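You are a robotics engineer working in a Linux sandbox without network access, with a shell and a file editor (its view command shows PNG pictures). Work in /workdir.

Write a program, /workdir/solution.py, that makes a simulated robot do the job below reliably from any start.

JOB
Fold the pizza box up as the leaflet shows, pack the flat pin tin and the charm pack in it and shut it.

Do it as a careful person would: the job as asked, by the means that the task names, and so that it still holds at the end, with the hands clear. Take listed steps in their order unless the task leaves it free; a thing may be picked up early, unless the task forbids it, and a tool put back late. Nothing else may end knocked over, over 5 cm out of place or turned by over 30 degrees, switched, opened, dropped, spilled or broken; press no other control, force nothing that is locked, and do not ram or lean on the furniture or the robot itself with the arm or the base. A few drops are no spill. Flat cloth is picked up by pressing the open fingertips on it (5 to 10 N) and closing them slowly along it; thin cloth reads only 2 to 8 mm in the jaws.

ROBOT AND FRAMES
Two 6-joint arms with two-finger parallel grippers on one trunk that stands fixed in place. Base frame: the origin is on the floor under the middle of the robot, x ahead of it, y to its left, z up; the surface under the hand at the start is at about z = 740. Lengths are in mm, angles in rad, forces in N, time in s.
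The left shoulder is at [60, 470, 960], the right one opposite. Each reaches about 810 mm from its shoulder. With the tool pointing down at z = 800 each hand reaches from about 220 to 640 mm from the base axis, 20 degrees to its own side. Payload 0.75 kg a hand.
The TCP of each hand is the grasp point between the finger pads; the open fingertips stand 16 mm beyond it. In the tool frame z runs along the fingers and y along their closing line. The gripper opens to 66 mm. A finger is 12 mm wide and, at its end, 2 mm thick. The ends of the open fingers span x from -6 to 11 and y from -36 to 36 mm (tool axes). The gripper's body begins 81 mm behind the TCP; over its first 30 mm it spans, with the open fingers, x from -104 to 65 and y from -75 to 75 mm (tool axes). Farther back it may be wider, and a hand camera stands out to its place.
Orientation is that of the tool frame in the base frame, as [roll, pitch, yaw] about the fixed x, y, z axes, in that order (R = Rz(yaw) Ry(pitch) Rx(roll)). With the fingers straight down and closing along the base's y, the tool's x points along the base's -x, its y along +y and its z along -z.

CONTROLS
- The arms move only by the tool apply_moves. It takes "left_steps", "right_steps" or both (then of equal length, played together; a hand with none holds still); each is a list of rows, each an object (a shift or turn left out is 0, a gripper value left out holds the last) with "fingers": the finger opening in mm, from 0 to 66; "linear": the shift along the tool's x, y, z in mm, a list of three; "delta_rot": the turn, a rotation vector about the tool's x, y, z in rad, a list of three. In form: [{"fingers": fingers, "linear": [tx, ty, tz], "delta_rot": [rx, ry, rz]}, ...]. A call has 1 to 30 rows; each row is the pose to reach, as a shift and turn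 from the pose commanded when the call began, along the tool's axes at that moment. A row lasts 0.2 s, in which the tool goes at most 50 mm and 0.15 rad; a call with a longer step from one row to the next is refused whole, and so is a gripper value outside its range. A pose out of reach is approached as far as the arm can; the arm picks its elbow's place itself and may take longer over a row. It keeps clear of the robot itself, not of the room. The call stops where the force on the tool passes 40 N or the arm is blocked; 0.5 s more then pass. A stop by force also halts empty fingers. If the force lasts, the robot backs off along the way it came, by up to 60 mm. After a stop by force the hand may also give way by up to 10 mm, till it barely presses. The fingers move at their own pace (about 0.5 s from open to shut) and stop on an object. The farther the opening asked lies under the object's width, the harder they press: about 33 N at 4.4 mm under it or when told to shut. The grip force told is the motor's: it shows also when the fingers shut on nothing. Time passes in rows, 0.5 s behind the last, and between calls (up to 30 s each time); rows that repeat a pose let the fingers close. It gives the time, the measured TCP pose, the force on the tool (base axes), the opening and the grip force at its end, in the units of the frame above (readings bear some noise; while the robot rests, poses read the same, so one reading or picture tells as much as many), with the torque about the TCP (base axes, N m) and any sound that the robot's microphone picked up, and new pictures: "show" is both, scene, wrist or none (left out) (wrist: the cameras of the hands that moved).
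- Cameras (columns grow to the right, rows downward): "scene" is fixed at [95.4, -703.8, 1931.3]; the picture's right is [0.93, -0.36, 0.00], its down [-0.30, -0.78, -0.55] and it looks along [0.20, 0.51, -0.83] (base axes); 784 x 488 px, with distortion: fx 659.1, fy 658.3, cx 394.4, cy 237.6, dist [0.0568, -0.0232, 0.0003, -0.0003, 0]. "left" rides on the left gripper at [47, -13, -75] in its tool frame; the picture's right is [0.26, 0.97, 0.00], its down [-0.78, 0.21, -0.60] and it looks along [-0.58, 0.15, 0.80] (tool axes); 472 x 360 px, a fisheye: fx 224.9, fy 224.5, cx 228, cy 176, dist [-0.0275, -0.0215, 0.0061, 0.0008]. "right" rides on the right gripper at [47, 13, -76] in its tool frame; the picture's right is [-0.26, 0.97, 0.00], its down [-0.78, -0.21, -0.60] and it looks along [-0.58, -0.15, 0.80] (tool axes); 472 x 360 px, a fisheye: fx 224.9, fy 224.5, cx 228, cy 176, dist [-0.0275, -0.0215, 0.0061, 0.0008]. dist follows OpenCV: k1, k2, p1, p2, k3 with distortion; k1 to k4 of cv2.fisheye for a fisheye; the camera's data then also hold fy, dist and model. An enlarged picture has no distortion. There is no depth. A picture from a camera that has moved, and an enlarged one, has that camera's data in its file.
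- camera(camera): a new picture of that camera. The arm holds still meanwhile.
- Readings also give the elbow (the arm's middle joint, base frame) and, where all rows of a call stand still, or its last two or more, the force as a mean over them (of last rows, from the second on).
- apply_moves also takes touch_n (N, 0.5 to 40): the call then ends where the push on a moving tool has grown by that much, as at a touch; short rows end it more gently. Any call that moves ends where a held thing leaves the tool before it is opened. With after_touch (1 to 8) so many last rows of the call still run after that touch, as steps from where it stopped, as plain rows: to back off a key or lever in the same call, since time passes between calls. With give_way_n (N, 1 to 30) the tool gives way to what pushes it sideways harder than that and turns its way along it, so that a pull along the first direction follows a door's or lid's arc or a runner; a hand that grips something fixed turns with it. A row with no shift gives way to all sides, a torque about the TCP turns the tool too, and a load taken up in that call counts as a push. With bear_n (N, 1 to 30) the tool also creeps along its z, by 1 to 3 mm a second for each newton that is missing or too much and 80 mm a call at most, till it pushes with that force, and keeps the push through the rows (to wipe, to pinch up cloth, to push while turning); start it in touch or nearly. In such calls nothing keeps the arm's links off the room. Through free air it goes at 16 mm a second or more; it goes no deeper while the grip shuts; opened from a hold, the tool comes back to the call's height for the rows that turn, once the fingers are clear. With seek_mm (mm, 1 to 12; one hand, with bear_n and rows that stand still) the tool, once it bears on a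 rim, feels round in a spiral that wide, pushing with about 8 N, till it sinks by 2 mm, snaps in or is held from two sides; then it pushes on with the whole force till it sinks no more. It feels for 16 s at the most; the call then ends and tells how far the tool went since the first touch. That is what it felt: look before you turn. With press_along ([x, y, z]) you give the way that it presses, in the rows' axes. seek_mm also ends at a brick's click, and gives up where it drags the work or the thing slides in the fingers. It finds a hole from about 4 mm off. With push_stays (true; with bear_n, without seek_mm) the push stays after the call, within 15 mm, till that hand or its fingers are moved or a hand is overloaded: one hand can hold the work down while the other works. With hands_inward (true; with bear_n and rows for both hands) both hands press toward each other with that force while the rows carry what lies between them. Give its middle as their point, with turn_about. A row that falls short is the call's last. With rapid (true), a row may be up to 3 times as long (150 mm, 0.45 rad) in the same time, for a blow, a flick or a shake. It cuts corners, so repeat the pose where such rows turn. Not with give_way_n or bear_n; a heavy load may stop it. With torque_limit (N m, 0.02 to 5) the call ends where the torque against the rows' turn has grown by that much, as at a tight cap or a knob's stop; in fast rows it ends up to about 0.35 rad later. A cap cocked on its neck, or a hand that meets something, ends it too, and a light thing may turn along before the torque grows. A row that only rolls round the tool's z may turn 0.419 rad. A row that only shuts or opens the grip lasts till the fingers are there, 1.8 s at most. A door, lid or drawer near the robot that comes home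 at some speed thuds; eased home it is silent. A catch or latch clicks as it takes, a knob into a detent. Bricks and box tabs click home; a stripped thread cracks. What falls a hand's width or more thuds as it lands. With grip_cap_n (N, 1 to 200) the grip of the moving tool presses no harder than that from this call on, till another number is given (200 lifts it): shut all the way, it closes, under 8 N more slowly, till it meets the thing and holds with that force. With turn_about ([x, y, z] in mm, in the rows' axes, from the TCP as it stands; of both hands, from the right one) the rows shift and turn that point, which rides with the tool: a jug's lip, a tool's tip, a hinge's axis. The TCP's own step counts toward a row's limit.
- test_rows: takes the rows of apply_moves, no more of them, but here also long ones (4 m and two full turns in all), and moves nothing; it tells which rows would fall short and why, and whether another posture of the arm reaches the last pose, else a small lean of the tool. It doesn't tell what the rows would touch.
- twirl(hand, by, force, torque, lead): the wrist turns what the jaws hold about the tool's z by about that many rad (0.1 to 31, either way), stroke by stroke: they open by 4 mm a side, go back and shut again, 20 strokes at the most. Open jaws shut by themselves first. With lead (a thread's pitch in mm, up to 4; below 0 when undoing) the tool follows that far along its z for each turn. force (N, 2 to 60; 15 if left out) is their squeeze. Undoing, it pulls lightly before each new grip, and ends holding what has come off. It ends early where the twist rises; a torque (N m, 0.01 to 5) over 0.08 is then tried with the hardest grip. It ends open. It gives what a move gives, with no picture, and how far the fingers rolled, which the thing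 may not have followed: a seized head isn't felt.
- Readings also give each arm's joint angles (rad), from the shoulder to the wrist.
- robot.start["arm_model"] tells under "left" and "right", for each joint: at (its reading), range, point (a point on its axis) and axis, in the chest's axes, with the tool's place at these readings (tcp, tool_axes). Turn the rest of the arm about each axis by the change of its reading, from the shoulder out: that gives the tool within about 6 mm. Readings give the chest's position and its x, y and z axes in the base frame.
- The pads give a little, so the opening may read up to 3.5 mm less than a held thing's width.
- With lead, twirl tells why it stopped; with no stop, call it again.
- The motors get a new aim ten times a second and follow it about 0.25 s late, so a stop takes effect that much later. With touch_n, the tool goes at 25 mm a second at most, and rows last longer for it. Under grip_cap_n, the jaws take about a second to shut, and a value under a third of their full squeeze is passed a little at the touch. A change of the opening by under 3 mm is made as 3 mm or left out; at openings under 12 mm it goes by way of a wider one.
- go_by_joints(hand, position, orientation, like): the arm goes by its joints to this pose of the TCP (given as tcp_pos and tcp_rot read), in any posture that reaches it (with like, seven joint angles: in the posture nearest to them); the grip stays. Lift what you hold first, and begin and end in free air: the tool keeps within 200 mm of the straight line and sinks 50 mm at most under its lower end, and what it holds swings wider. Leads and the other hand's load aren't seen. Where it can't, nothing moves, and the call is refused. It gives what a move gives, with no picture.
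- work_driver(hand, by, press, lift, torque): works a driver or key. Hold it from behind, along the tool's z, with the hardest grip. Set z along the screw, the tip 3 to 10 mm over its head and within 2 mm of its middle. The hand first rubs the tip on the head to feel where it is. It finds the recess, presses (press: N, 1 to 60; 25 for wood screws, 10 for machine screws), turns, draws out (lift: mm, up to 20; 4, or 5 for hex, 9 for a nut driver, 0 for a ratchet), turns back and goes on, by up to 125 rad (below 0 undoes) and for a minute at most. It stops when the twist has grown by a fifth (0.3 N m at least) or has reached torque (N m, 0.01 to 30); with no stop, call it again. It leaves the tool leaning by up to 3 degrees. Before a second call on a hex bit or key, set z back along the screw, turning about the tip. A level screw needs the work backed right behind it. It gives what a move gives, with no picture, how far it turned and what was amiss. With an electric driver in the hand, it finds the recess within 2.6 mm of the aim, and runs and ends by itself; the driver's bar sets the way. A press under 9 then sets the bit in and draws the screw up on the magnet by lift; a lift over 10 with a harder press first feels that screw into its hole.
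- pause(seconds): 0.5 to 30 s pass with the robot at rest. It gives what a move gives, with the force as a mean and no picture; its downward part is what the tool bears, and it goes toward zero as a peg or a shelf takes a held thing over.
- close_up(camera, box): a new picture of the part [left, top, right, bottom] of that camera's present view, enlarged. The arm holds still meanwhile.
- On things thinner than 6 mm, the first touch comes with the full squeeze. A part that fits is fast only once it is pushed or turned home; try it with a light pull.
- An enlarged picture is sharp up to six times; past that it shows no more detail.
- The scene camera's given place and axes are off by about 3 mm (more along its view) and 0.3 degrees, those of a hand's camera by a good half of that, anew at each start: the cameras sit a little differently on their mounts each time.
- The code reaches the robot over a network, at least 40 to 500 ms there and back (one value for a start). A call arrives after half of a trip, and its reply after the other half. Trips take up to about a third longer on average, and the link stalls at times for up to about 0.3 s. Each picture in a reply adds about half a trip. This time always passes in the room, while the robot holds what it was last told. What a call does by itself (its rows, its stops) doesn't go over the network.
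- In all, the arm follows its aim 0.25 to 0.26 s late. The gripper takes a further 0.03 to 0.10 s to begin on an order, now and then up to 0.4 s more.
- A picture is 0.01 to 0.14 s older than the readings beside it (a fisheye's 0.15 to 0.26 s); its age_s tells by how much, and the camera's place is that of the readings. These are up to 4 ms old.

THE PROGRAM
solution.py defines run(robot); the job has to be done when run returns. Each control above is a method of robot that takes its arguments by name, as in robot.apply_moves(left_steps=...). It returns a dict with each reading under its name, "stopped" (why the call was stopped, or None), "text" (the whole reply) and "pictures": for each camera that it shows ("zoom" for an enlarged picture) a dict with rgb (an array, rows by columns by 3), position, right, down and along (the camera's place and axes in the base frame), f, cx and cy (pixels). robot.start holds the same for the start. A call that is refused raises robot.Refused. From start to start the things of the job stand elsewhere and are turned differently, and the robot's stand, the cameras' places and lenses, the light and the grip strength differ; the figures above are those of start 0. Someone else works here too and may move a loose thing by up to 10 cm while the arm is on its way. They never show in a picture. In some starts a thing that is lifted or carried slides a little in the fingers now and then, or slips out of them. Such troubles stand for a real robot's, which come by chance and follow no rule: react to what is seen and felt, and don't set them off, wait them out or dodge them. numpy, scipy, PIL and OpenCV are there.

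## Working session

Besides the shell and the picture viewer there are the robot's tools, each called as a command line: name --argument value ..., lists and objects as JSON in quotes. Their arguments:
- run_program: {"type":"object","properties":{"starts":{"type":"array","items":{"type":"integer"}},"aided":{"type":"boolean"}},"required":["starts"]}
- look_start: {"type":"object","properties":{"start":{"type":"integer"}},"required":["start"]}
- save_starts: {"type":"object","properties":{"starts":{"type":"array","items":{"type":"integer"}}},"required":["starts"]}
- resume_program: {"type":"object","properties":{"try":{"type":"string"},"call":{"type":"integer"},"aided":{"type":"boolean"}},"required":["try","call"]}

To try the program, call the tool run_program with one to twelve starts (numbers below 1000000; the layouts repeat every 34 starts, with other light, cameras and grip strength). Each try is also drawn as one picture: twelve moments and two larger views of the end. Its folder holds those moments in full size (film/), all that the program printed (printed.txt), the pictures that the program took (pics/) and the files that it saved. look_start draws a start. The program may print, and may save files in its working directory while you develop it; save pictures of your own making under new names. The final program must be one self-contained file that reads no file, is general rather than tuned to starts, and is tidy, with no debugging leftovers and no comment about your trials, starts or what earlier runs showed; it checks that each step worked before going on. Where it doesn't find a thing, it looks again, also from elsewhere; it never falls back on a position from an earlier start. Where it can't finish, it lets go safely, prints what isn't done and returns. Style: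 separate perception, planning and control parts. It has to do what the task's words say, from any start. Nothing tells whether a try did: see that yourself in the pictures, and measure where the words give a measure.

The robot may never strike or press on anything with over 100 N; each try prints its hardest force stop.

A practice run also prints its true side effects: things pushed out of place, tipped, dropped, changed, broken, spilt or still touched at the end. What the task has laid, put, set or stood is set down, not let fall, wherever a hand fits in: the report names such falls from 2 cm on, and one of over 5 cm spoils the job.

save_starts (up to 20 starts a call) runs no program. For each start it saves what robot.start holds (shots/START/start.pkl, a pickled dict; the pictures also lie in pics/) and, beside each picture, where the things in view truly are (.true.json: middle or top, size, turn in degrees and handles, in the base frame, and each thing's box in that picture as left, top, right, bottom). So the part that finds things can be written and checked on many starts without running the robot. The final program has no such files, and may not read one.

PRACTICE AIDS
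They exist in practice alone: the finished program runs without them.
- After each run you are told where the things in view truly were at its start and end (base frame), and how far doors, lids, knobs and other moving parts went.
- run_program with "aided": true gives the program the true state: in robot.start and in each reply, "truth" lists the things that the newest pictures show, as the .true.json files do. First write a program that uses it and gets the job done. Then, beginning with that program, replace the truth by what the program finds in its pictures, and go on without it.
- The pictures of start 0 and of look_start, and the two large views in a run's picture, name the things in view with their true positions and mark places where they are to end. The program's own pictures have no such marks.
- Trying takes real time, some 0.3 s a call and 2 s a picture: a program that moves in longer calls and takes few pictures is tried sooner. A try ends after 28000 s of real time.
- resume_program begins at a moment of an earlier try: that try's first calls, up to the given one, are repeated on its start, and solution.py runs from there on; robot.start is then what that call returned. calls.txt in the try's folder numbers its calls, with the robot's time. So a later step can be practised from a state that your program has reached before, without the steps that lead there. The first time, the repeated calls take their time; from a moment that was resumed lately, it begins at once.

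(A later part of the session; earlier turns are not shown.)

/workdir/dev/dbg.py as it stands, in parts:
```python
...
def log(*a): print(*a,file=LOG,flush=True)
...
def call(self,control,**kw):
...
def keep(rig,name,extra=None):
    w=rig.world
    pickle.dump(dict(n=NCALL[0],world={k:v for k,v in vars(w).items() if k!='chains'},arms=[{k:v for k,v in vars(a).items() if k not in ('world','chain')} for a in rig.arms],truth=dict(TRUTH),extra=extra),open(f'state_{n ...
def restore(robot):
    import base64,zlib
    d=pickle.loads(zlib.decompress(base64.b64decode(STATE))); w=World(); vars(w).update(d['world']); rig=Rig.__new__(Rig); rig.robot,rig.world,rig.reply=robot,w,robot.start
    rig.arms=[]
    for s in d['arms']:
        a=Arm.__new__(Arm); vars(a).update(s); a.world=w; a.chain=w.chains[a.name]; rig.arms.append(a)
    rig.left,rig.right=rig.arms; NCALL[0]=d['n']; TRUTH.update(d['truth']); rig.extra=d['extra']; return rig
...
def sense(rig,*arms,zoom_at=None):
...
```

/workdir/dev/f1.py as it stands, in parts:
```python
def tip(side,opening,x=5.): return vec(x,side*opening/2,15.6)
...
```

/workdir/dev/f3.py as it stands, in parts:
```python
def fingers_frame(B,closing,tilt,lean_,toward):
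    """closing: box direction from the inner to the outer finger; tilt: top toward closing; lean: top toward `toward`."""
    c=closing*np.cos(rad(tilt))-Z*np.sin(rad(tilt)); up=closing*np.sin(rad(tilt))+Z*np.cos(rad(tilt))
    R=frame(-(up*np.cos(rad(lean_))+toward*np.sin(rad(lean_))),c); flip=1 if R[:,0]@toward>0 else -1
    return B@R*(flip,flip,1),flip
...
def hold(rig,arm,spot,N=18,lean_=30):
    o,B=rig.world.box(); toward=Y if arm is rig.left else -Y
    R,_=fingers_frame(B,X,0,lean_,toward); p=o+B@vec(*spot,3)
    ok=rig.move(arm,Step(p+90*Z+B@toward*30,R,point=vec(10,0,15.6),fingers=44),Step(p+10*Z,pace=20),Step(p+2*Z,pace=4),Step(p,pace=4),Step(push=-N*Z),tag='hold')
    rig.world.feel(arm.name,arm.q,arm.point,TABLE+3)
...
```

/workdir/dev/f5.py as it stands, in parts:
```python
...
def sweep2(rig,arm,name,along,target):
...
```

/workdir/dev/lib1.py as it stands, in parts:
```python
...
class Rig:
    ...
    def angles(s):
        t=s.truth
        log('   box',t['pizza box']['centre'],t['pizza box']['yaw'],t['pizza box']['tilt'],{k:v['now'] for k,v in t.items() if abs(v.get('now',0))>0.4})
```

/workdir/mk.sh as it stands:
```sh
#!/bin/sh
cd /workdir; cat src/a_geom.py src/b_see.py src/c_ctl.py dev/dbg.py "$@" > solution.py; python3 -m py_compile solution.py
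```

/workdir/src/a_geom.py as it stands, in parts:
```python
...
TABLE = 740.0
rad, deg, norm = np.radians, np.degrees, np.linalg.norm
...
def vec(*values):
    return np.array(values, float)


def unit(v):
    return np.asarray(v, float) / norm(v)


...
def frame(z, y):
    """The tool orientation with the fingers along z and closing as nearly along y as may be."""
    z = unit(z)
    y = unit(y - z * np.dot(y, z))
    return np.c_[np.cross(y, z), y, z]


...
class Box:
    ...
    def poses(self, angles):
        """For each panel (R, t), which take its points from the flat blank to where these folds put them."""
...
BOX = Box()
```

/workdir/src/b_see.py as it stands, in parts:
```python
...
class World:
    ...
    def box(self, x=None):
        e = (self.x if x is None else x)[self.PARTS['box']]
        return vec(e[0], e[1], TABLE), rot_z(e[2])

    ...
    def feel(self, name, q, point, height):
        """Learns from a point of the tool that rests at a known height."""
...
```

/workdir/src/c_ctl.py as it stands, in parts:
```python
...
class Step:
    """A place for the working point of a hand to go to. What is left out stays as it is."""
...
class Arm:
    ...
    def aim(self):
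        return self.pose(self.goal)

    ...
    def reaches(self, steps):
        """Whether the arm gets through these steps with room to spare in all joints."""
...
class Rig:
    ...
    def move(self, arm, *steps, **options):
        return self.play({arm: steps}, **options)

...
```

View /workdir/m0.png

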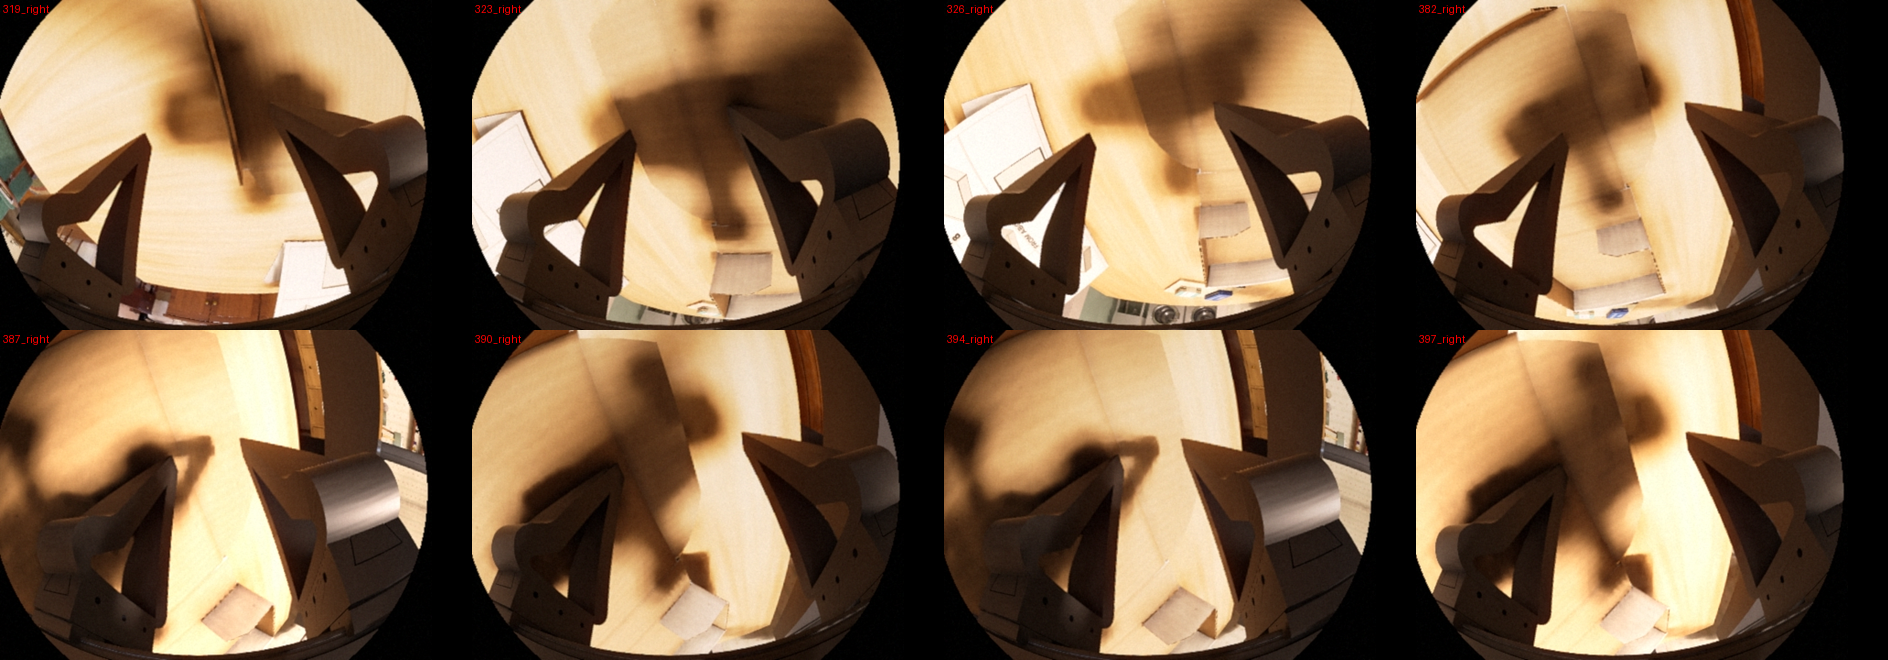

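```bash
cd /workdir && cat > dev/f7.py <<'E'
def panel(w,name,**angles):
    o,B=w.box(); P,t=BOX.poses({k.replace('_',' '):rad(v) for k,v in angles.items()})[name]; return B@P,o+B@t
def scoop(rig,arm,top=66,A=7):
    w=rig.world; o,B=w.box()
    def step(e,y=-368.5,z=1,A=0,T=0,**k):
        P,t=panel(w,'lid',lid=e); R,flip=fingers_frame(B,-Y,np.interp(e,(0,60),(20,10)),8,-X)
        return Step(P@vec(0,y,z)+t,R,point=tip(flip,40,10),fingers=40,push=P@vec(0,A,T),**k)
    assert rig.move(arm,step(0,-373,60),step(0,-373,10,pace=15),step(0,-373,2.5,pace=4),step(0,-373,.8,T=-3,pace=4),tag='down'); w.feel(arm.name,arm.q,arm.point,TABLE+.8)
    assert rig.move(arm,step(0,-369,.8,A=4),step(0,A=A,T=.5,wait=2),tag='bite')
    assert rig.move(arm,*[step(e,A=A,T=1,pace=4) for e in (1,2,3,4)],*[step(e,A=A,T=1,pace=12) for e in np.linspace(6,top,21)],tag='arc'); rig.call('camera',camera=arm.name)
    assert rig.move(arm,*[step(e,A=A*.6,pace=20) for e in np.linspace(top,36,7)],step(34,-385,-8),step(34,-400,20))
def twist(rig,arm,s,target=118,phi=10):
    w=rig.world; name='wing'+('+' if s>0 else '-'); e=deg(w.angles['lid']); b=deg(w.angles['back wall']); a0=deg(w.angles.get(name,0))
    def step(a,back=0,**k):
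        P,t=panel(w,name,back_wall=b,lid=e,**{name:a}); z=vec(-s*np.sin(rad(phi)),np.cos(rad(phi)),0); R=frame(z,-s*Z)
        assert R[0,0]*s>0
        return Step(P@(vec(s*112,-284,1.5)-back*z)+t,P@R,point=vec(5,0,15.6),**k)
    come=[step(a0,75,fingers=36),step(a0,45,pace=15),step(a0,pace=8)]; rest=.6*(target-20)
    go=[Step(fingers=0,wait=4)]+[step(a,pace=18) for a in np.linspace(a0,target,18)]; go[-1].wait=1
    back=[step(a,pace=18) for a in np.linspace(target,rest,8)]+[Step(fingers=24,wait=2),step(rest,50,pace=10),step(rest,100)]
    log('-- twist',name,arm.reaches(come+go+back))
    assert rig.move(arm,*come,tag='come'); rig.call('camera',camera=arm.name)
    assert rig.move(arm,*go,grip_cap_n=200,tag='go'); rig.call('camera',camera=arm.name)
    assert rig.move(arm,*back)
def turn_flap(rig,arm,target=118):
    w=rig.world; e0=deg(w.angles['lid']); b=deg(w.angles['back wall']); a0=deg(w.angles.get('flap',0))
    def step(a,e,back=0,**k):
        P,t=panel(w,'flap',back_wall=b*e/e0,lid=e,flap=a); z=unit(vec(.14,1,0)); R=frame(z,Z)
        return Step(P@(vec(0,-342,1.5)-back*z)+t,P@R,point=vec(5,0,15.6),**k)
    come=[step(a0,e0,75,fingers=36),step(a0,e0,40,pace=15),step(a0,e0,pace=8)]; rest=.6*(target-20)
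    go=[Step(fingers=0,wait=4)]+[step(a,np.interp(a,(20,100),(e0,0)),pace=14) for a in np.linspace(a0,target,18)]; go[-1].wait=1
    back=[step(a,0,pace=18) for a in np.linspace(target,rest,8)]+[Step(fingers=24,wait=2),step(rest,0,40,pace=10),step(rest,0,80)]
    log('-- flap',arm.reaches(come+go+back))
    assert rig.move(arm,*come,tag='come'); rig.call('camera',camera=arm.name)
    assert rig.move(arm,*go,grip_cap_n=200,tag='go'); rig.call('camera',camera=arm.name)
    assert rig.move(arm,*back)
E
cat > dev/e24.py <<'E'
def run(robot):
    rig=restore(robot); L,R=rig.arms; w=rig.world; o,B=w.box()
    hold(rig,L,(0,15),22,20)
    scoop(rig,R); sense(rig,R); keep(rig,'scooped')
    for s in (-1,1): twist(rig,R,s); sense(rig,R)
    turn_flap(rig,R); sense(rig,R); keep(rig,'turned')
    for n,al in (('flap',0),('wing+',-250),('wing-',-250)):
        rig.move(R,Step(R.aim()[0]*(1,1,0)+860*Z)); sweep2(rig,R,n,al,170); sense(rig,R)
    keep(rig,'wings')
E
./mk.sh dev/state.py dev/f1.py dev/f3.py dev/f5.py dev/f7.py dev/e24.py
```

```text
(no output)
```

resume_program --try "048_start22" --call 228 --aided true

```text
start 22: the program crashed; ended at 520 s after 9 calls; force stops 1, the hardest at 69 N; side effects: swap box is still touched; picture: runs/052_start22/film.png
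truly, at the start (base frame, mm): pizza box middle [440.0, -40.0, 741.0], turned -180.0 degrees; flat pin tin middle [493.0, 300.0, 756.0], turned -125.0 degrees; pizza box inside top [440.0, -42.0, 743.0], turned -180.0 degrees; charm pack middle [574.0, 252.0, 756.0], turned -116.0 degrees; pizza box inner wall middle [440.0, 136.0, 741.0], turned to 0.0 degrees (shut 90.0, open 0.0); notions board middle [533.0, 276.0, 744.0], turned -121.0 degrees; pizza box wall top middle [440.0, 109.0, 741.0], turned to -0.0 degrees (shut 90.0, open 0.0); pizza box right side middle [324.0, -40.0, 741.0], turned to 0.0 degrees (shut 90.0, open 0.0); pizza box right back ear middle [324.0, -161.0, 741.0], turned to 0.0 degrees (shut 90.0, open 0.0); pizza box front wall middle [440.0, 81.0, 741.0], turned to -0.0 degrees (shut 90.0, open 0.0); pizza box back wall middle [440.0, -162.0, 741.0], turned to -0.0 degrees (shut 90.0, open 0.0); pizza box right front ear middle [324.0, 82.0, 741.0], turned to -0.0 degrees (shut 90.0, open 0.0); pizza box left front ear middle [556.0, 82.0, 741.0], turned to -0.0 degrees (shut 90.0, open 0.0); pizza box right lid wing middle [334.0, -281.0, 741.0], turned to 0.0 degrees (shut 90.0, open 0.0); pizza box lid middle [440.0, -278.0, 741.0], turned to 0.0 degrees (shut 90.0, open 0.0); pizza box left side middle [556.0, -40.0, 741.0], turned to 0.0 degrees (shut 90.0, open 0.0)
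truly, at the end (base frame, mm): pizza box middle [418.0, -55.0, 741.0], turned 179.0 degrees; flat pin tin middle [493.0, 300.0, 756.0], turned -125.0 degrees; pizza box inside top [418.0, -57.0, 743.0], turned 179.0 degrees; charm pack middle [574.0, 252.0, 756.0], turned -116.0 degrees; pizza box inner wall middle [420.0, 34.0, 766.0], turned to 88.0 degrees (shut 90.0, open 0.0); pizza box front wall middle [421.0, 42.0, 766.0], turned to 89.4 degrees (shut 90.0, open 0.0); pizza box wall top middle [421.0, 38.0, 790.0], turned to 91.2 degrees (shut 90.0, open 0.0); pizza box left side middle [510.0, -58.0, 766.0], turned to 89.5 degrees (shut 90.0, open 0.0); pizza box right side middle [326.0, -53.0, 766.0], turned to 89.5 degrees (shut 90.0, open 0.0); pizza box lid flap middle [409.0, -404.0, 745.0], turned to 0.7 degrees (shut 90.0, open 0.0); pizza box left back ear middle [480.0, -150.0, 766.0], turned to 89.7 degrees (shut 90.0, open 0.0); pizza box right back ear middle [351.0, -148.0, 766.0], turned to 88.2 degrees (shut 90.0, open 0.0); pizza box back wall middle [415.0, -176.0, 741.0], turned to -0.0 degrees (shut 90.0, open 0.0); pizza box right lid wing middle [306.0, -293.0, 743.0], turned to 0.1 degrees (shut 90.0, open 0.0); pizza box lid middle [412.0, -292.0, 743.0], turned to 0.8 degrees (shut 90.0, open 0.0); pizza box left lid wing middle [518.0, -298.0, 743.0], turned to -0.0 degrees (shut 90.0, open 0.0)
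truly, parts that move: pizza box inner wall turns from 90 (shut) to 0 (open) degrees: 0 at the start, 0 to 88 on the way, 88 at the end; pizza box wall top turns from 90 (shut) to 0 (open) degrees: -0 at the start, -0 to 91.2 on the way, 91.2 at the end; pizza box right side turns from 90 (shut) to 0 (open) degrees: 0 at the start, 0 to 89.5 on the way, 89.5 at the end; pizza box right back ear turns from 90 (shut) to 0 (open) degrees: 0 at the start, 0 to 88.2 on the way, 88.2 at the end; pizza box front wall turns from 90 (shut) to 0 (open) degrees: -0 at the start, -0 to 89.4 on the way, 89.4 at the end; pizza box back wall turns from 90 (shut) to 0 (open) degrees: -0 at the start, -0 to -0 on the way, -0 at the end; pizza box right front ear turns from 90 (shut) to 0 (open) degrees: -0 at the start, -0 to 89.6 on the way, 89.6 at the end; pizza box left front ear turns from 90 (shut) to 0 (open) degrees: -0 at the start, -0 to 89.6 on the way, 89.6 at the end
Traceback (most recent call last):
  File "solution.py", line 899, in run
    for s in (-1,1): twist(rig,R,s); sense(rig,R)
                     ~~~~~^^^^^^^^^
  File "solution.py", line 880, in twist
    assert rig.move(arm,*come,tag='come'); rig.call('camera',camera=arm.name)
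           ~~~~~~~~^^^^^^^^^^^^^^^^^^^^^^
AssertionError
```

```bash
cd /workdir && cat runs/052_start22/log.txt | cut -c1-170
```

```text
#229 l hold aim [-0. 15.  3.] err [ 1.3 -0.6  0.5] rot [-0.2 -0.3 -0.2] F [-6.9 10.4 20.5] o 43.6
#230 r down aim [  -0.  -373.     0.8] err [-1.1  0.4  0.2] rot [ 0.1  0.4 -0.1] F [-2.1 -1.8 13.2] o 39.9
#231 r bite aim [  -0.  -368.5    1. ] err [-0.8 -3.7 -0. ] rot [ 0.3  0.5 -1.3] F [ -7.3 -13.1  16.9] o 41.4
#232 r arc aim [  -0.  -237.   204.6] err [-2.7  2.7 -3.1] rot [0.4 0.5 0. ] F [-11.2  -5.8  -3.6] o 40.2
  #233 T box=[418.0, -55.0, 741.0] 178.0 0 inner wall=88.0 wall top=91.2 -side=89.5 -back ear=88.2 front wall=89.4 -front ear=89.6 +front ear=89.6 +side=89.5 +back ear=89
  #235 T box=[418.0, -55.0, 741.0] 179.0 0
== state scooped at call 236
-- twist wing- True
  !#237 stopped in row 11 (right hand): the force on the tool passed its limit |  on the tool passed its limit at 69 N (the readings are from after the stop); the command
#237 r come aim [ -95.4 -352.4   48.7] err [0. 0. 0.] rot [0. 0. 0.] F [ 0.4 -3.7  5.2] o 36.1
```

```bash
cd /workdir && ls && wc -l src/* dev/* && cat mk.sh st.py && cat src/a_geom.py
```

```text
__pycache__
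cam.py
dev
m0.png
mk.sh
model0.py
mont.py
pics
runs
shots
solution.py
src
st.py
start0
     154 src/a_geom.py
     311 src/b_see.py
     145 src/c_ctl.py
     100 dev/dbg.py
      17 dev/e1.py
      19 dev/e10.py
      17 dev/e11.py
       8 dev/e12.py
       4 dev/e13.py
       8 dev/e14.py
       6 dev/e15.py
       5 dev/e16.py
      15 dev/e17.py
      22 dev/e18.py
       6 dev/e19.py
      20 dev/e2.py
       4 dev/e20.py
      24 dev/e21.py
       9 dev/e22.py
       5 dev/e23.py
       9 dev/e24.py
      21 dev/e3.py
      19 dev/e4.py
      21 dev/e5.py
      28 dev/e6.py
      22 dev/e7.py
      26 dev/e8.py
      21 dev/e9.py
      60 dev/f1.py
      20 dev/f2.py
      51 dev/f3.py
      43 dev/f4.py
      36 dev/f5.py
      45 dev/f6.py
      36 dev/f7.py
   64939 dev/fit0.pkl
      34 dev/fit1.py
      19 dev/fit2.py
  121749 dev/fit22.pkl
  112705 dev/fit5.pkl
      25 dev/kin.py
      62 dev/lib0.py
      93 dev/lib1.py
      17 dev/plot.py
      98 dev/see0.py
       1 dev/state.py
      15 dev/t1.py
      18 dev/t2.py
      28 dev/t3.py
      20 dev/t4.py
      35 dev/t5.py
      16 dev/t6.py
      49 dev/t7.py
      15 dev/t8.py
       7 dev/t9.py
  301302 total
#!/bin/sh
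cd /workdir; cat src/a_geom.py src/b_see.py src/c_ctl.py dev/dbg.py "$@" > solution.py; python3 -m py_compile solution.py
import sys,glob,base64,zlib,pickle
f=sorted(glob.glob(f'/workdir/runs/{sys.argv[1]}*/state_{sys.argv[2]}.pkl'))[0]; b=open(f,'rb').read()
open('/workdir/dev/state.py','w').write('STATE=%r\n'%base64.b64encode(zlib.compress(b)).decode()); print(f.split('/')[-2],'call',pickle.loads(b)['n'])
"""Folds a pizza box from its flat blank, packs two things in it and shuts it.

The file has four parts: models (the arms and the box), perception, control and planning.
Lengths are in mm and forces in N; angles are in rad unless their name or use says degrees.
"""
import cv2
import numpy as np
from scipy.ndimage import gaussian_filter1d
from scipy.spatial.transform import Rotation

X, Y, Z = np.eye(3)
TABLE = 740.0
rad, deg, norm = np.radians, np.degrees, np.linalg.norm


# ======================================================================== models

def vec(*values):
    return np.array(values, float)


def unit(v):
    return np.asarray(v, float) / norm(v)


def turn(v):
    """The rotation matrix of a rotation vector."""
    return Rotation.from_rotvec(v).as_matrix()


def rotvec(R):
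    return Rotation.from_matrix(R).as_rotvec()


def rot_y(a):
    c, s = np.cos(a), np.sin(a)
    return np.array([[c, 0, s], [0, 1, 0], [-s, 0, c]])


def rot_z(a):
    c, s = np.cos(a), np.sin(a)
    return np.array([[c, -s, 0], [s, c, 0], [0, 0, 1]])


def frame(z, y):
    """The tool orientation with the fingers along z and closing as nearly along y as may be."""
    z = unit(z)
    y = unit(y - z * np.dot(y, z))
    return np.c_[np.cross(y, z), y, z]


def wrap(a):
    return (a + np.pi) % (2 * np.pi) - np.pi


class Chain:
    """The kinematics of one arm: waist, shoulder, elbow, forearm roll, wrist pitch, wrist roll."""
    LOW = vec(-3.05, -1.81, .035, -3.05, -1.83, -3.05)
    HIGH = vec(3.05, 1.22, 3.1, 3.05, 2.199, 3.05)
    UPPER, FORE, HAND = vec(59.55, 0, 300), 300., 199.8

    def __init__(self, name):
        left = name == 'left'
        self.shoulder = vec(60, 470 if left else -470, 960)
        self.mirror = vec(-1, 1, 1, -1, 1, -1) if left else np.ones(6)

    def forward(self, q):
        """The TCP, the tool's axes, and each joint's axis and a point on it."""
        R1 = rot_z(q[0])
        R2 = R1 @ rot_y(q[1])
        R3 = R2 @ rot_y(q[2])
        R4 = R3 @ rot_z(q[3])
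        R5 = R4 @ rot_y(q[4])
        elbow = self.shoulder + R2 @ self.UPPER
        wrist = elbow + R3[:, 2] * self.FORE
        axes = np.array([Z, R1[:, 1], R2[:, 1], R3[:, 2], R4[:, 1], R5[:, 2]])
        points = np.array([self.shoulder, self.shoulder, elbow, wrist, wrist, wrist])
        return wrist + R5[:, 2] * self.HAND, R5 @ rot_z(q[5]), axes, points

    def inverse(self, p, R, near=None):
        w = p - R[:, 2] * self.HAND - self.shoulder
        upper, offset = norm(self.UPPER), np.arctan2(self.UPPER[0], self.UPPER[2])
        bend = np.arccos(np.clip((w @ w - upper ** 2 - self.FORE ** 2) / (2 * upper * self.FORE), -1, 1))
        lean = np.arctan2(np.hypot(w[0], w[1]), w[2]) - np.arctan2(self.FORE * np.sin(bend),
                                                                   upper + self.FORE * np.cos(bend))
        arm = vec(np.arctan2(w[1], w[0]), lean - offset, bend + offset)
        M = (rot_z(arm[0]) @ rot_y(lean + bend)).T @ R
        a, b, c = np.arctan2(M[1, 2], M[0, 2]), np.arccos(np.clip(M[2, 2], -1, 1)), np.arctan2(M[2, 1], -M[2, 0])
        both = np.r_[arm, a, b, c], np.r_[arm, wrap(a + np.pi), -b, wrap(c + np.pi)]
        return both[0] if near is None else min(both, key=lambda q: np.abs(q - near).sum())

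    def levers(self, q, point, direction):
        """The lever (m) about each joint of a force on a point that is given in the tool frame."""
        p, R, axes, points = self.forward(q)
        return np.einsum('ij,ij->i', np.cross(p + R @ point - points, direction), axes) / 1000

    def weight_levers(self, q):
        return self.levers(q, vec(10, 0, -110), -Z)


def mirrored(half):
    return half + [(-x, y) for x, y in half[::-1]]


class Box:
    """The blank as a tree of stiff panels. Its frame lies under the middle of the base, y toward the front wall."""
    THICK = 3.
    # name: parent, a point of the crease, the direction away from it, the outline (clockwise; * for each side)
    PANELS = {
        'base': (None, None, None, mirrored([(91.5, 96.5), (91.5, -96.5)])),
        'side*': ('base', (91.5, 0), (1, 0), [(91.5, 93.5), (141, 93.5), (141, -93.5), (91.5, -93.5)]),
        'front ear*': ('side*', (0, 93.5), (0, 1), [(95, 153.7), (129.3, 153.7), (139, 133.6), (139, 93.5), (95, 93.5)]),
        'back ear*': ('side*', (0, -93.5), (0, -1),
                      [(95, -93.5), (139, -93.5), (139, -130.7), (128, -149.8), (95, -149.8)]),
        'front wall': ('base', (0, 96.5), (0, 1), mirrored([(93.4, 145.5), (93.4, 96.5)])),
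        'wall top': ('front wall', (0, 145.5), (0, 1), mirrored([(88.9, 152.5), (88.9, 145.5)])),
        'inner wall': ('wall top', (0, 152.5), (0, 1), mirrored([(86.3, 200.1), (88.6, 152.5)])),
        'back wall': ('base', (0, -96.5), (0, -1), mirrored([(92, -96.5), (92, -146)])),
        'lid': ('back wall', (0, -146), (0, -1), mirrored([(87.3, -146), (87.3, -328.7)])),
        'wing*': ('lid', (87.3, 0), (1, 0), [(87.3, -152.7), (95.3, -152.7), (108.5, -164.2), (119, -180.7),
                                             (128, -198.8), (128, -307), (87.3, -322.5)]),
        'flap': ('lid', (0, -328.7), (0, -1), mirrored([(81.6, -328.7), (70.4, -369.2)])),
    }

    def __init__(self):
        self.parent, self.pivot, self.out, self.outline = {}, {}, {}, {}
        for key, (parent, pivot, out, outline) in self.PANELS.items():
            for s in (-1, 1) if '*' in key else (1,):
                mark = '+' if s > 0 else '-'
                name = key.replace('*', mark)
                self.outline[name] = (np.array(outline) * (s, 1))[::s]
                if parent:
                    self.parent[name] = parent.replace('*', mark)
                    self.pivot[name] = vec(s * pivot[0], pivot[1], self.THICK / 2)
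                    self.out[name] = vec(s * out[0], out[1], 0)
        self.names = list(self.outline)

    def poses(self, angles):
        """For each panel (R, t), which take its points from the flat blank to where these folds put them."""
        poses = {'base': (np.eye(3), np.zeros(3))}
        for name, parent in self.parent.items():
            R, t = poses[parent]
            fold = turn(np.cross(self.out[name], Z) * angles.get(name, 0.))
            poses[name] = R @ fold, t + R @ (self.pivot[name] - fold @ self.pivot[name])
        return poses

    def carries(self, name, panel):
        """Whether the crease of the first panel moves the second."""
        while panel != 'base' and panel != name:
            panel = self.parent[panel]
        return panel == name


BOX = Box()
```

```bash
cd /workdir && cat src/c_ctl.py && cat dev/dbg.py
```

```text
# ======================================================================== control

class Step:
    """A place for the working point of a hand to go to. What is left out stays as it is."""

    def __init__(self, at=None, R=None, push=None, fingers=None, point=None, pace=40., wait=0):
        self.at, self.R, self.push, self.fingers, self.point = at, R, push, fingers, point
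        self.pace, self.wait = pace, wait


class Arm:
    """Leads a point of one hand along true places, and aims past them by what sag, friction and a push take away."""
    SAG = vec(0, -2.3, -.1, 0, .3, 0), vec(0, 57.8, 21.9, 108, 55, -148)
    FRICTION = vec(2.7, 5, 6.1, 2.7, 5, 3.8), vec(.2, .585, .5, .23, .1, .06)
    STIFFNESS = vec(250, 260, 500, 55, 100, 30)
    LEAST, MOST = Chain.LOW + vec(.1, .1, .7, .1, .1, .1), Chain.HIGH - .08

    def __init__(self, name, world, reply):
        self.name, self.world, self.chain = name, world, world.chains[name]
        self.point, self.push, self.fingers = vec(5, 0, 15.6), np.zeros(3), 66.
        self.way, self.trim = np.zeros(6), np.zeros((2, 6))
        self.read(reply)
        self.command, self.goal = self.reading, self.q

    def read(self, reply):
        name = self.name
        if name + '_tcp_pos' in reply:
            self.reading = vec(*reply[name + '_tcp_pos']), Rotation.from_euler('xyz', reply[name + '_tcp_rot']).as_matrix()
            self.q = self.chain.inverse(*self.reading, np.delete(reply[name + '_joint angles'], 2) * self.chain.mirror)
            self.force, self.opening = vec(*reply[name + '_wrist_force']), reply[name + '_opening']

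    def pose(self, q=None):
        """The true place of the working point and the tool's true axes."""
        p, R = self.world.tool(self.name, self.q if q is None else q)
        return p + R @ self.point, R

    def aim(self):
        return self.pose(self.goal)

    def joints(self, at, R):
        return self.world.readings(self.name, at - R @ self.point, R, self.goal)

    def reaches(self, steps):
        """Whether the arm gets through these steps with room to spare in all joints."""
        (at, R), point, q = self.aim(), self.point, self.goal
        for step in steps:
            at, R, point = (old if new is None else new for old, new in ((at, step.at), (R, step.R), (point, step.point)))
            q = self.world.readings(self.name, at - R @ point, R, q)
            if (q < self.LEAST).any() or (q > self.MOST).any():
                return False
        return True

    def play(self, q):
        """The middle and the half width of the band in which each joint comes to rest off its command."""
        bend = (self.SAG[1] * self.chain.levers(q, vec(10, 0, -110), -Z)
                - 1000 * self.chain.levers(q, self.point, self.push) / self.STIFFNESS)
        return (self.SAG[0] + bend) / 1000, (self.FRICTION[0] + self.FRICTION[1] * np.abs(bend)) / 1000

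    def shares(self):
        return np.array([1 + self.way, 1 - self.way]) / 2

    def rows(self, steps):
        """The commanded poses and openings for these steps, one for each row."""
        rows, last = [], self.command
        for step in steps:
            self.point = self.point if step.point is None else step.point
            (p0, R0), f0 = self.aim(), self.push
            p1, R1, f1 = (old if new is None else np.asarray(new, float)
                          for old, new in ((p0, step.at), (R0, step.R), (f0, step.push)))
            self.fingers = self.fingers if step.fingers is None else step.fingers
            swing = rotvec(R0.T @ R1)
            count = int(max(norm(p1 - p0) / step.pace, norm(swing) / min(.13, step.pace / 150), norm(f1 - f0) / 4)) + 1
            for share in np.arange(1, count + 1) / count:
                q = self.joints(p0 + (p1 - p0) * share, R0 @ turn(swing * share))
                self.way = np.clip(self.way + (q - self.goal) / .002, -1, 1)
                self.goal, self.push = q, f0 + (f1 - f0) * share
                middle, half = self.play(q)
                p, R = self.chain.forward(q - middle + self.way * half - (self.shares() * self.trim).sum(0))[:2]
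                rest = rotvec(last[1].T @ R)
                parts = int(max(norm(p - last[0]) / 48, norm(rest) / .145)) + 1
                rows += [(last[0] + (p - last[0]) * k / parts, last[1] @ turn(rest * k / parts), self.fingers)
                         for k in range(1, parts + 1)]
                last = p, R
            rows += [(*last, self.fingers)] * step.wait
        return rows

    def learn(self):
        """Notes, after a free move, by how much each joint missed on its present way."""
        self.trim = np.clip(self.trim + self.shares() * (self.q - self.goal), -.01, .01)

    def settle(self):
        """Takes the place where the hand has come to rest as its goal."""
        self.goal = self.q


class Rig:
    """The robot: plays steps with one hand or both and takes pictures."""

    def __init__(self, robot, world):
        self.robot, self.world, self.reply = robot, world, robot.start
        self.left, self.right = self.arms = [Arm(name, world, robot.start) for name in ('left', 'right')]

    def call(self, control, **arguments):
        self.reply = getattr(self.robot, control)(**arguments)
        for arm in self.arms:
            arm.read(self.reply)
        return self.reply

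    def play(self, plans, free=False, **options):
        """Plays each arm's steps, all at once. Tells whether they ran to their end."""
        rows = {arm: arm.rows(steps) for arm, steps in plans.items()}
        length = max(map(len, rows.values()))
        for first in range(0, length, 30):
            parts = {arm: (r + r[-1:] * length)[first:min(first + 30, length)] for arm, r in rows.items()}
            steps = {arm.name + '_steps': [dict(linear=((p - arm.command[0]) @ arm.command[1]).tolist(), fingers=float(f),
                                                delta_rot=rotvec(arm.command[1].T @ R).tolist()) for p, R, f in part]
                     for arm, part in parts.items()}
            reply = self.call('apply_moves', **steps, **options)
            stopped = reply['stopped'] or 'out of reach' in reply['text']
            for arm, part in parts.items():
                arm.command = arm.reading if stopped else part[-1][:2]
                if stopped:
                    arm.goal, arm.push, arm.way = arm.q, np.zeros(3), np.zeros(6)
            if stopped:
                return False
        for arm in plans if free else ():
            arm.learn()
        return True

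    def move(self, arm, *steps, **options):
        return self.play({arm: steps}, **options)

    def sync(self, arm, lift=15):
        """Makes the commanded pose known again, by going to a pose just above the present one."""
        p, R = arm.reading[0] + lift * Z, arm.reading[1]
        self.call('go_by_joints', hand=arm.name, position=p.tolist(), like=np.insert(arm.q * arm.chain.mirror, 2, 0).tolist(),
                  orientation=Rotation.from_matrix(R).as_euler('xyz').tolist())
        arm.command, arm.goal, arm.push = (p, R), arm.q, np.zeros(3)
        middle, half = arm.play(arm.q)
        arm.way = np.clip((arm.chain.inverse(p, R, arm.q) - arm.q + middle) / half, -1, 1)

    def picture(self, name):
        return View(self.call('camera', camera=name)['pictures'][name])


# ---- development helpers
import pickle, time
np.set_printoptions(precision=1, suppress=True, linewidth=170)
LOG=open('log.txt','w')
def log(*a): print(*a,file=LOG,flush=True)
TRUTH={}; SEEN={}; LAST=['']; NCALL=[0]; SHOTS=[]; MOVES=[]
def note(r):
    for x in r.get('truth') or []: TRUTH[x['name'].replace('pizza box ','')]=x
def angles_now():
    t=TRUTH
    if 'pizza box' not in t: return ''
    return f"{t['pizza box']['centre']} {t['pizza box']['yaw']} {t['pizza box']['tilt']} "+' '.join(f"{k}={v['now']}" for k,v in t.items() if abs(v.get('now',0))>1.9).replace('left ','+').replace('right ','-')
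_call=Rig.call
def call(self,control,**kw):
    r=_call(self,control,**kw); NCALL[0]+=1; note(r)
    extra=' | '.join(l for l in r['text'].split('\n') if not l.startswith(('clock','left_','right_','chest','left joints','right joints','stops so far')))
    if r.get('stopped') or (extra and control not in ('camera','close_up')): log(f'  !#{NCALL[0]}',(r.get('stopped') or '')[:70],'|',extra[-120:],r.get('sound'))
    if control in ('camera','close_up') and r.get('truth'):
        t=TRUTH['pizza box']; now={'box':f"{t['centre']} {t['yaw']} {t['tilt']}"}
        now.update({k.replace('left ','+').replace('right ','-'):v['now'] for k,v in TRUTH.items() if 'now' in v})
        d={k:v for k,v in now.items() if (v!=SEEN.get(k) if k=='box' else abs(v-SEEN.get(k,0))>1.5)}; SEEN.update(d)
        if d: log(f'  #{NCALL[0]} T',' '.join(f'{k}={v}' for k,v in d.items()))
    return r
Rig.call=call
_play=Rig.play
def play(self,plans,tag='',**kw):
    free=kw.pop('free',False); ok=_play(self,plans,**kw); o,B=self.world.box()
    for a in plans if tag else ():
        MOVES.append(dict(n=NCALL[0],hand=a.name,free=free,q=a.q,goal=a.goal,way=a.way,cmd=a.chain.inverse(*a.command,a.q),push=a.push,F=a.force,point=a.point))
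        p,R=a.pose(); p1,R1=a.aim()
        log(f"#{NCALL[0]} {a.name[0]} {tag} aim {(p1-o)@B} err {(p-p1)@B} rot {deg(rotvec(R@R1.T))} F {a.force} o {a.opening}")
    return ok
Rig.play=play
def zoom(rig,p,w=130):
    v=View(rig.robot.start['pictures']['scene']) if 'scene' in rig.robot.start.get('pictures',{}) else rig.picture('scene')
    u,v=v.project(np.array(p,float)); return rig.call('close_up',camera='scene',box=[int(u-w/2),int(v-w*.31),int(u+w/2),int(v+w*.31)])
def lean(toward,degrees,closing):
    return frame(unit(toward)*np.sin(rad(degrees))-Z*np.cos(rad(degrees)),closing)
def look(rig,arm,spans=(10,4),learn=True):
    v=rig.picture(arm.name); w=rig.world; x,P=w.x.copy(),w.P.copy(); p0=arm.pose()[0]
    f=w.see_box(arm.name,arm.q,v,spans)
    SHOTS.append(dict(n=NCALL[0],hand=arm.name,pic=v.data,q=arm.q,x=x,P=P,truth=dict(TRUTH),opening=arm.opening))
    a=(arm.point-w.MOUNTS[arm.name][0]-w.x[w.PARTS[arm.name]][14:17])@w.MOUNTS[arm.name][1]
    log(f'   fit {f.quality:.2f} {f.count} {f.change()[:3]} {deg(f.change()[3:])} tip by picture',f.pose[0]+f.pose[1]@a)
    if not learn: w.x,w.P=x,P
    return f
def calibrate(rig):
    w=rig.world; o,B=w.box(); L,R=rig.arms
    for a in rig.arms: log('fingers',w.see_fingers(a.name,View(rig.robot.start['pictures'][a.name]),a.opening))
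    for a in rig.arms: rig.sync(a)
    rig.play({L:[Step(vec(300,300,950),frame(-Z,Y))]},free=True)
    for a,s in ((R,-1),(L,1)):
        u=unit((o-a.chain.shoulder)*(1,1,0)); side=np.cross(Z,u)
        for i,(p,t,roll) in enumerate((((-60,s*60,130),15,0),((-40,s*110,70),30,s*.8),((-20,s*30,60),25,-s*.8))):
            rig.move(a,Step(o+p,lean(u,t,side)@rot_z(roll)),free=True); look(rig,a,(36,12,4) if i==0 else (16,6))
        if a is R: rig.move(a,Step(o+(-100,-260,160),lean(Y,10,-X)),free=True)
def save(rig): pickle.dump(SHOTS,open('shots.pkl','wb')); pickle.dump(MOVES,open('moves.pkl','wb'))
def begin(robot):
    note(robot.start); w=World(); c=TRUTH['pizza box']['centre']; w.set_box(vec(c[0],c[1],0),(.5,.1)); return Rig(robot,w)
def keep(rig,name,extra=None):
    w=rig.world
    pickle.dump(dict(n=NCALL[0],world={k:v for k,v in vars(w).items() if k!='chains'},arms=[{k:v for k,v in vars(a).items() if k not in ('world','chain')} for a in rig.arms],truth=dict(TRUTH),extra=extra),open(f'state_{name}.pkl','wb')); log(f'== state {name} at call {NCALL[0]}'); save(rig)
def restore(robot):
    import base64,zlib
    d=pickle.loads(zlib.decompress(base64.b64decode(STATE))); w=World(); vars(w).update(d['world']); rig=Rig.__new__(Rig); rig.robot,rig.world,rig.reply=robot,w,robot.start
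    rig.arms=[]
    for s in d['arms']:
        a=Arm.__new__(Arm); vars(a).update(s); a.world=w; a.chain=w.chains[a.name]; rig.arms.append(a)
    rig.left,rig.right=rig.arms; NCALL[0]=d['n']; TRUTH.update(d['truth']); rig.extra=d['extra']; return rig
def tname(n):
    s={'+':'left ','-':'right '}.get(n[-1],''); n=n.rstrip('+-')
    return s+{'wing':'lid wing','flap':'lid flap','base':'pizza box'}.get(n,n)
FRESH={}
def true_state(things):
    ang={n:rad(TRUTH[tname(n)]['now']) for n in BOX.parent if tname(n) in TRUTH}
    poses=BOX.poses(ang); A=[];C=[]
    for n in BOX.names:
        if tname(n) in things:
            ol=BOX.outline[n]; c=np.r_[(ol.min(0)+ol.max(0))/2,1.5]; A.append((poses[n][0]@c+poses[n][1])[:2]); C.append(things[tname(n)]['centre'][:2])
    A=np.array(A); C=np.array(C,float); a=A-A.mean(0); c=C-C.mean(0)
    yaw=np.arctan2((a[:,0]*c[:,1]-a[:,1]*c[:,0]).sum(),(a*c).sum())
    return np.r_[C.mean(0)-rot_z(yaw)[:2,:2]@A.mean(0),yaw],ang
def sense(rig,*arms,zoom_at=None):
    w=rig.world
    r=rig.call('camera',camera='scene'); things={x['name'].replace('pizza box ',''):x for x in r['truth']}
    shots=[]
    for a in arms:
        r=rig.call('camera',camera=a.name); things.update({x['name'].replace('pizza box ',''):x for x in r['truth']}); shots.append((a,r['pictures'][a.name]))
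    pose,ang=true_state(things)
    for a,pic in shots: SHOTS.append(dict(n=NCALL[0],hand=a.name,pic=pic,q=a.q,x=w.x.copy(),P=w.P.copy(),pose=pose,angles=ang,opening=a.opening,qs={b.name:b.q for b in rig.arms}))
    w.set_box(pose,(.4,.1)); w.angles=ang
def tipzoom(rig,arm,point,w=80):
    place,axes=World.MOUNTS[arm.name]; v=View.__new__(View); v.data=dict(model='fisheye',f=224.9,fy=224.5,cx=228,cy=176,dist=[-0.0275,-0.0215,0.0061,0.0008])
    u,v=v.pixels((point-place)@axes); return rig.call('close_up',camera=arm.name,box=[int(u-w/2),int(v-w*.31),int(u+w/2),int(v+w*.31)])
def boxzoom(rig,arm,point,w=80):
    o,B=rig.world.box(); v=View.__new__(View); v.data=dict(model='fisheye',f=224.9,fy=224.5,cx=228,cy=176,dist=[-0.0275,-0.0215,0.0061,0.0008])
    u,v=v.project(o+B@vec(*point),rig.world.camera(arm.name,arm.q)); u=np.clip(u,w/2,472-w/2); v=np.clip(v,w*.31,360-w*.31)
    return rig.call('close_up',camera=arm.name,box=[int(u-w/2),int(v-w*.31),int(u+w/2),int(v+w*.31)])
```

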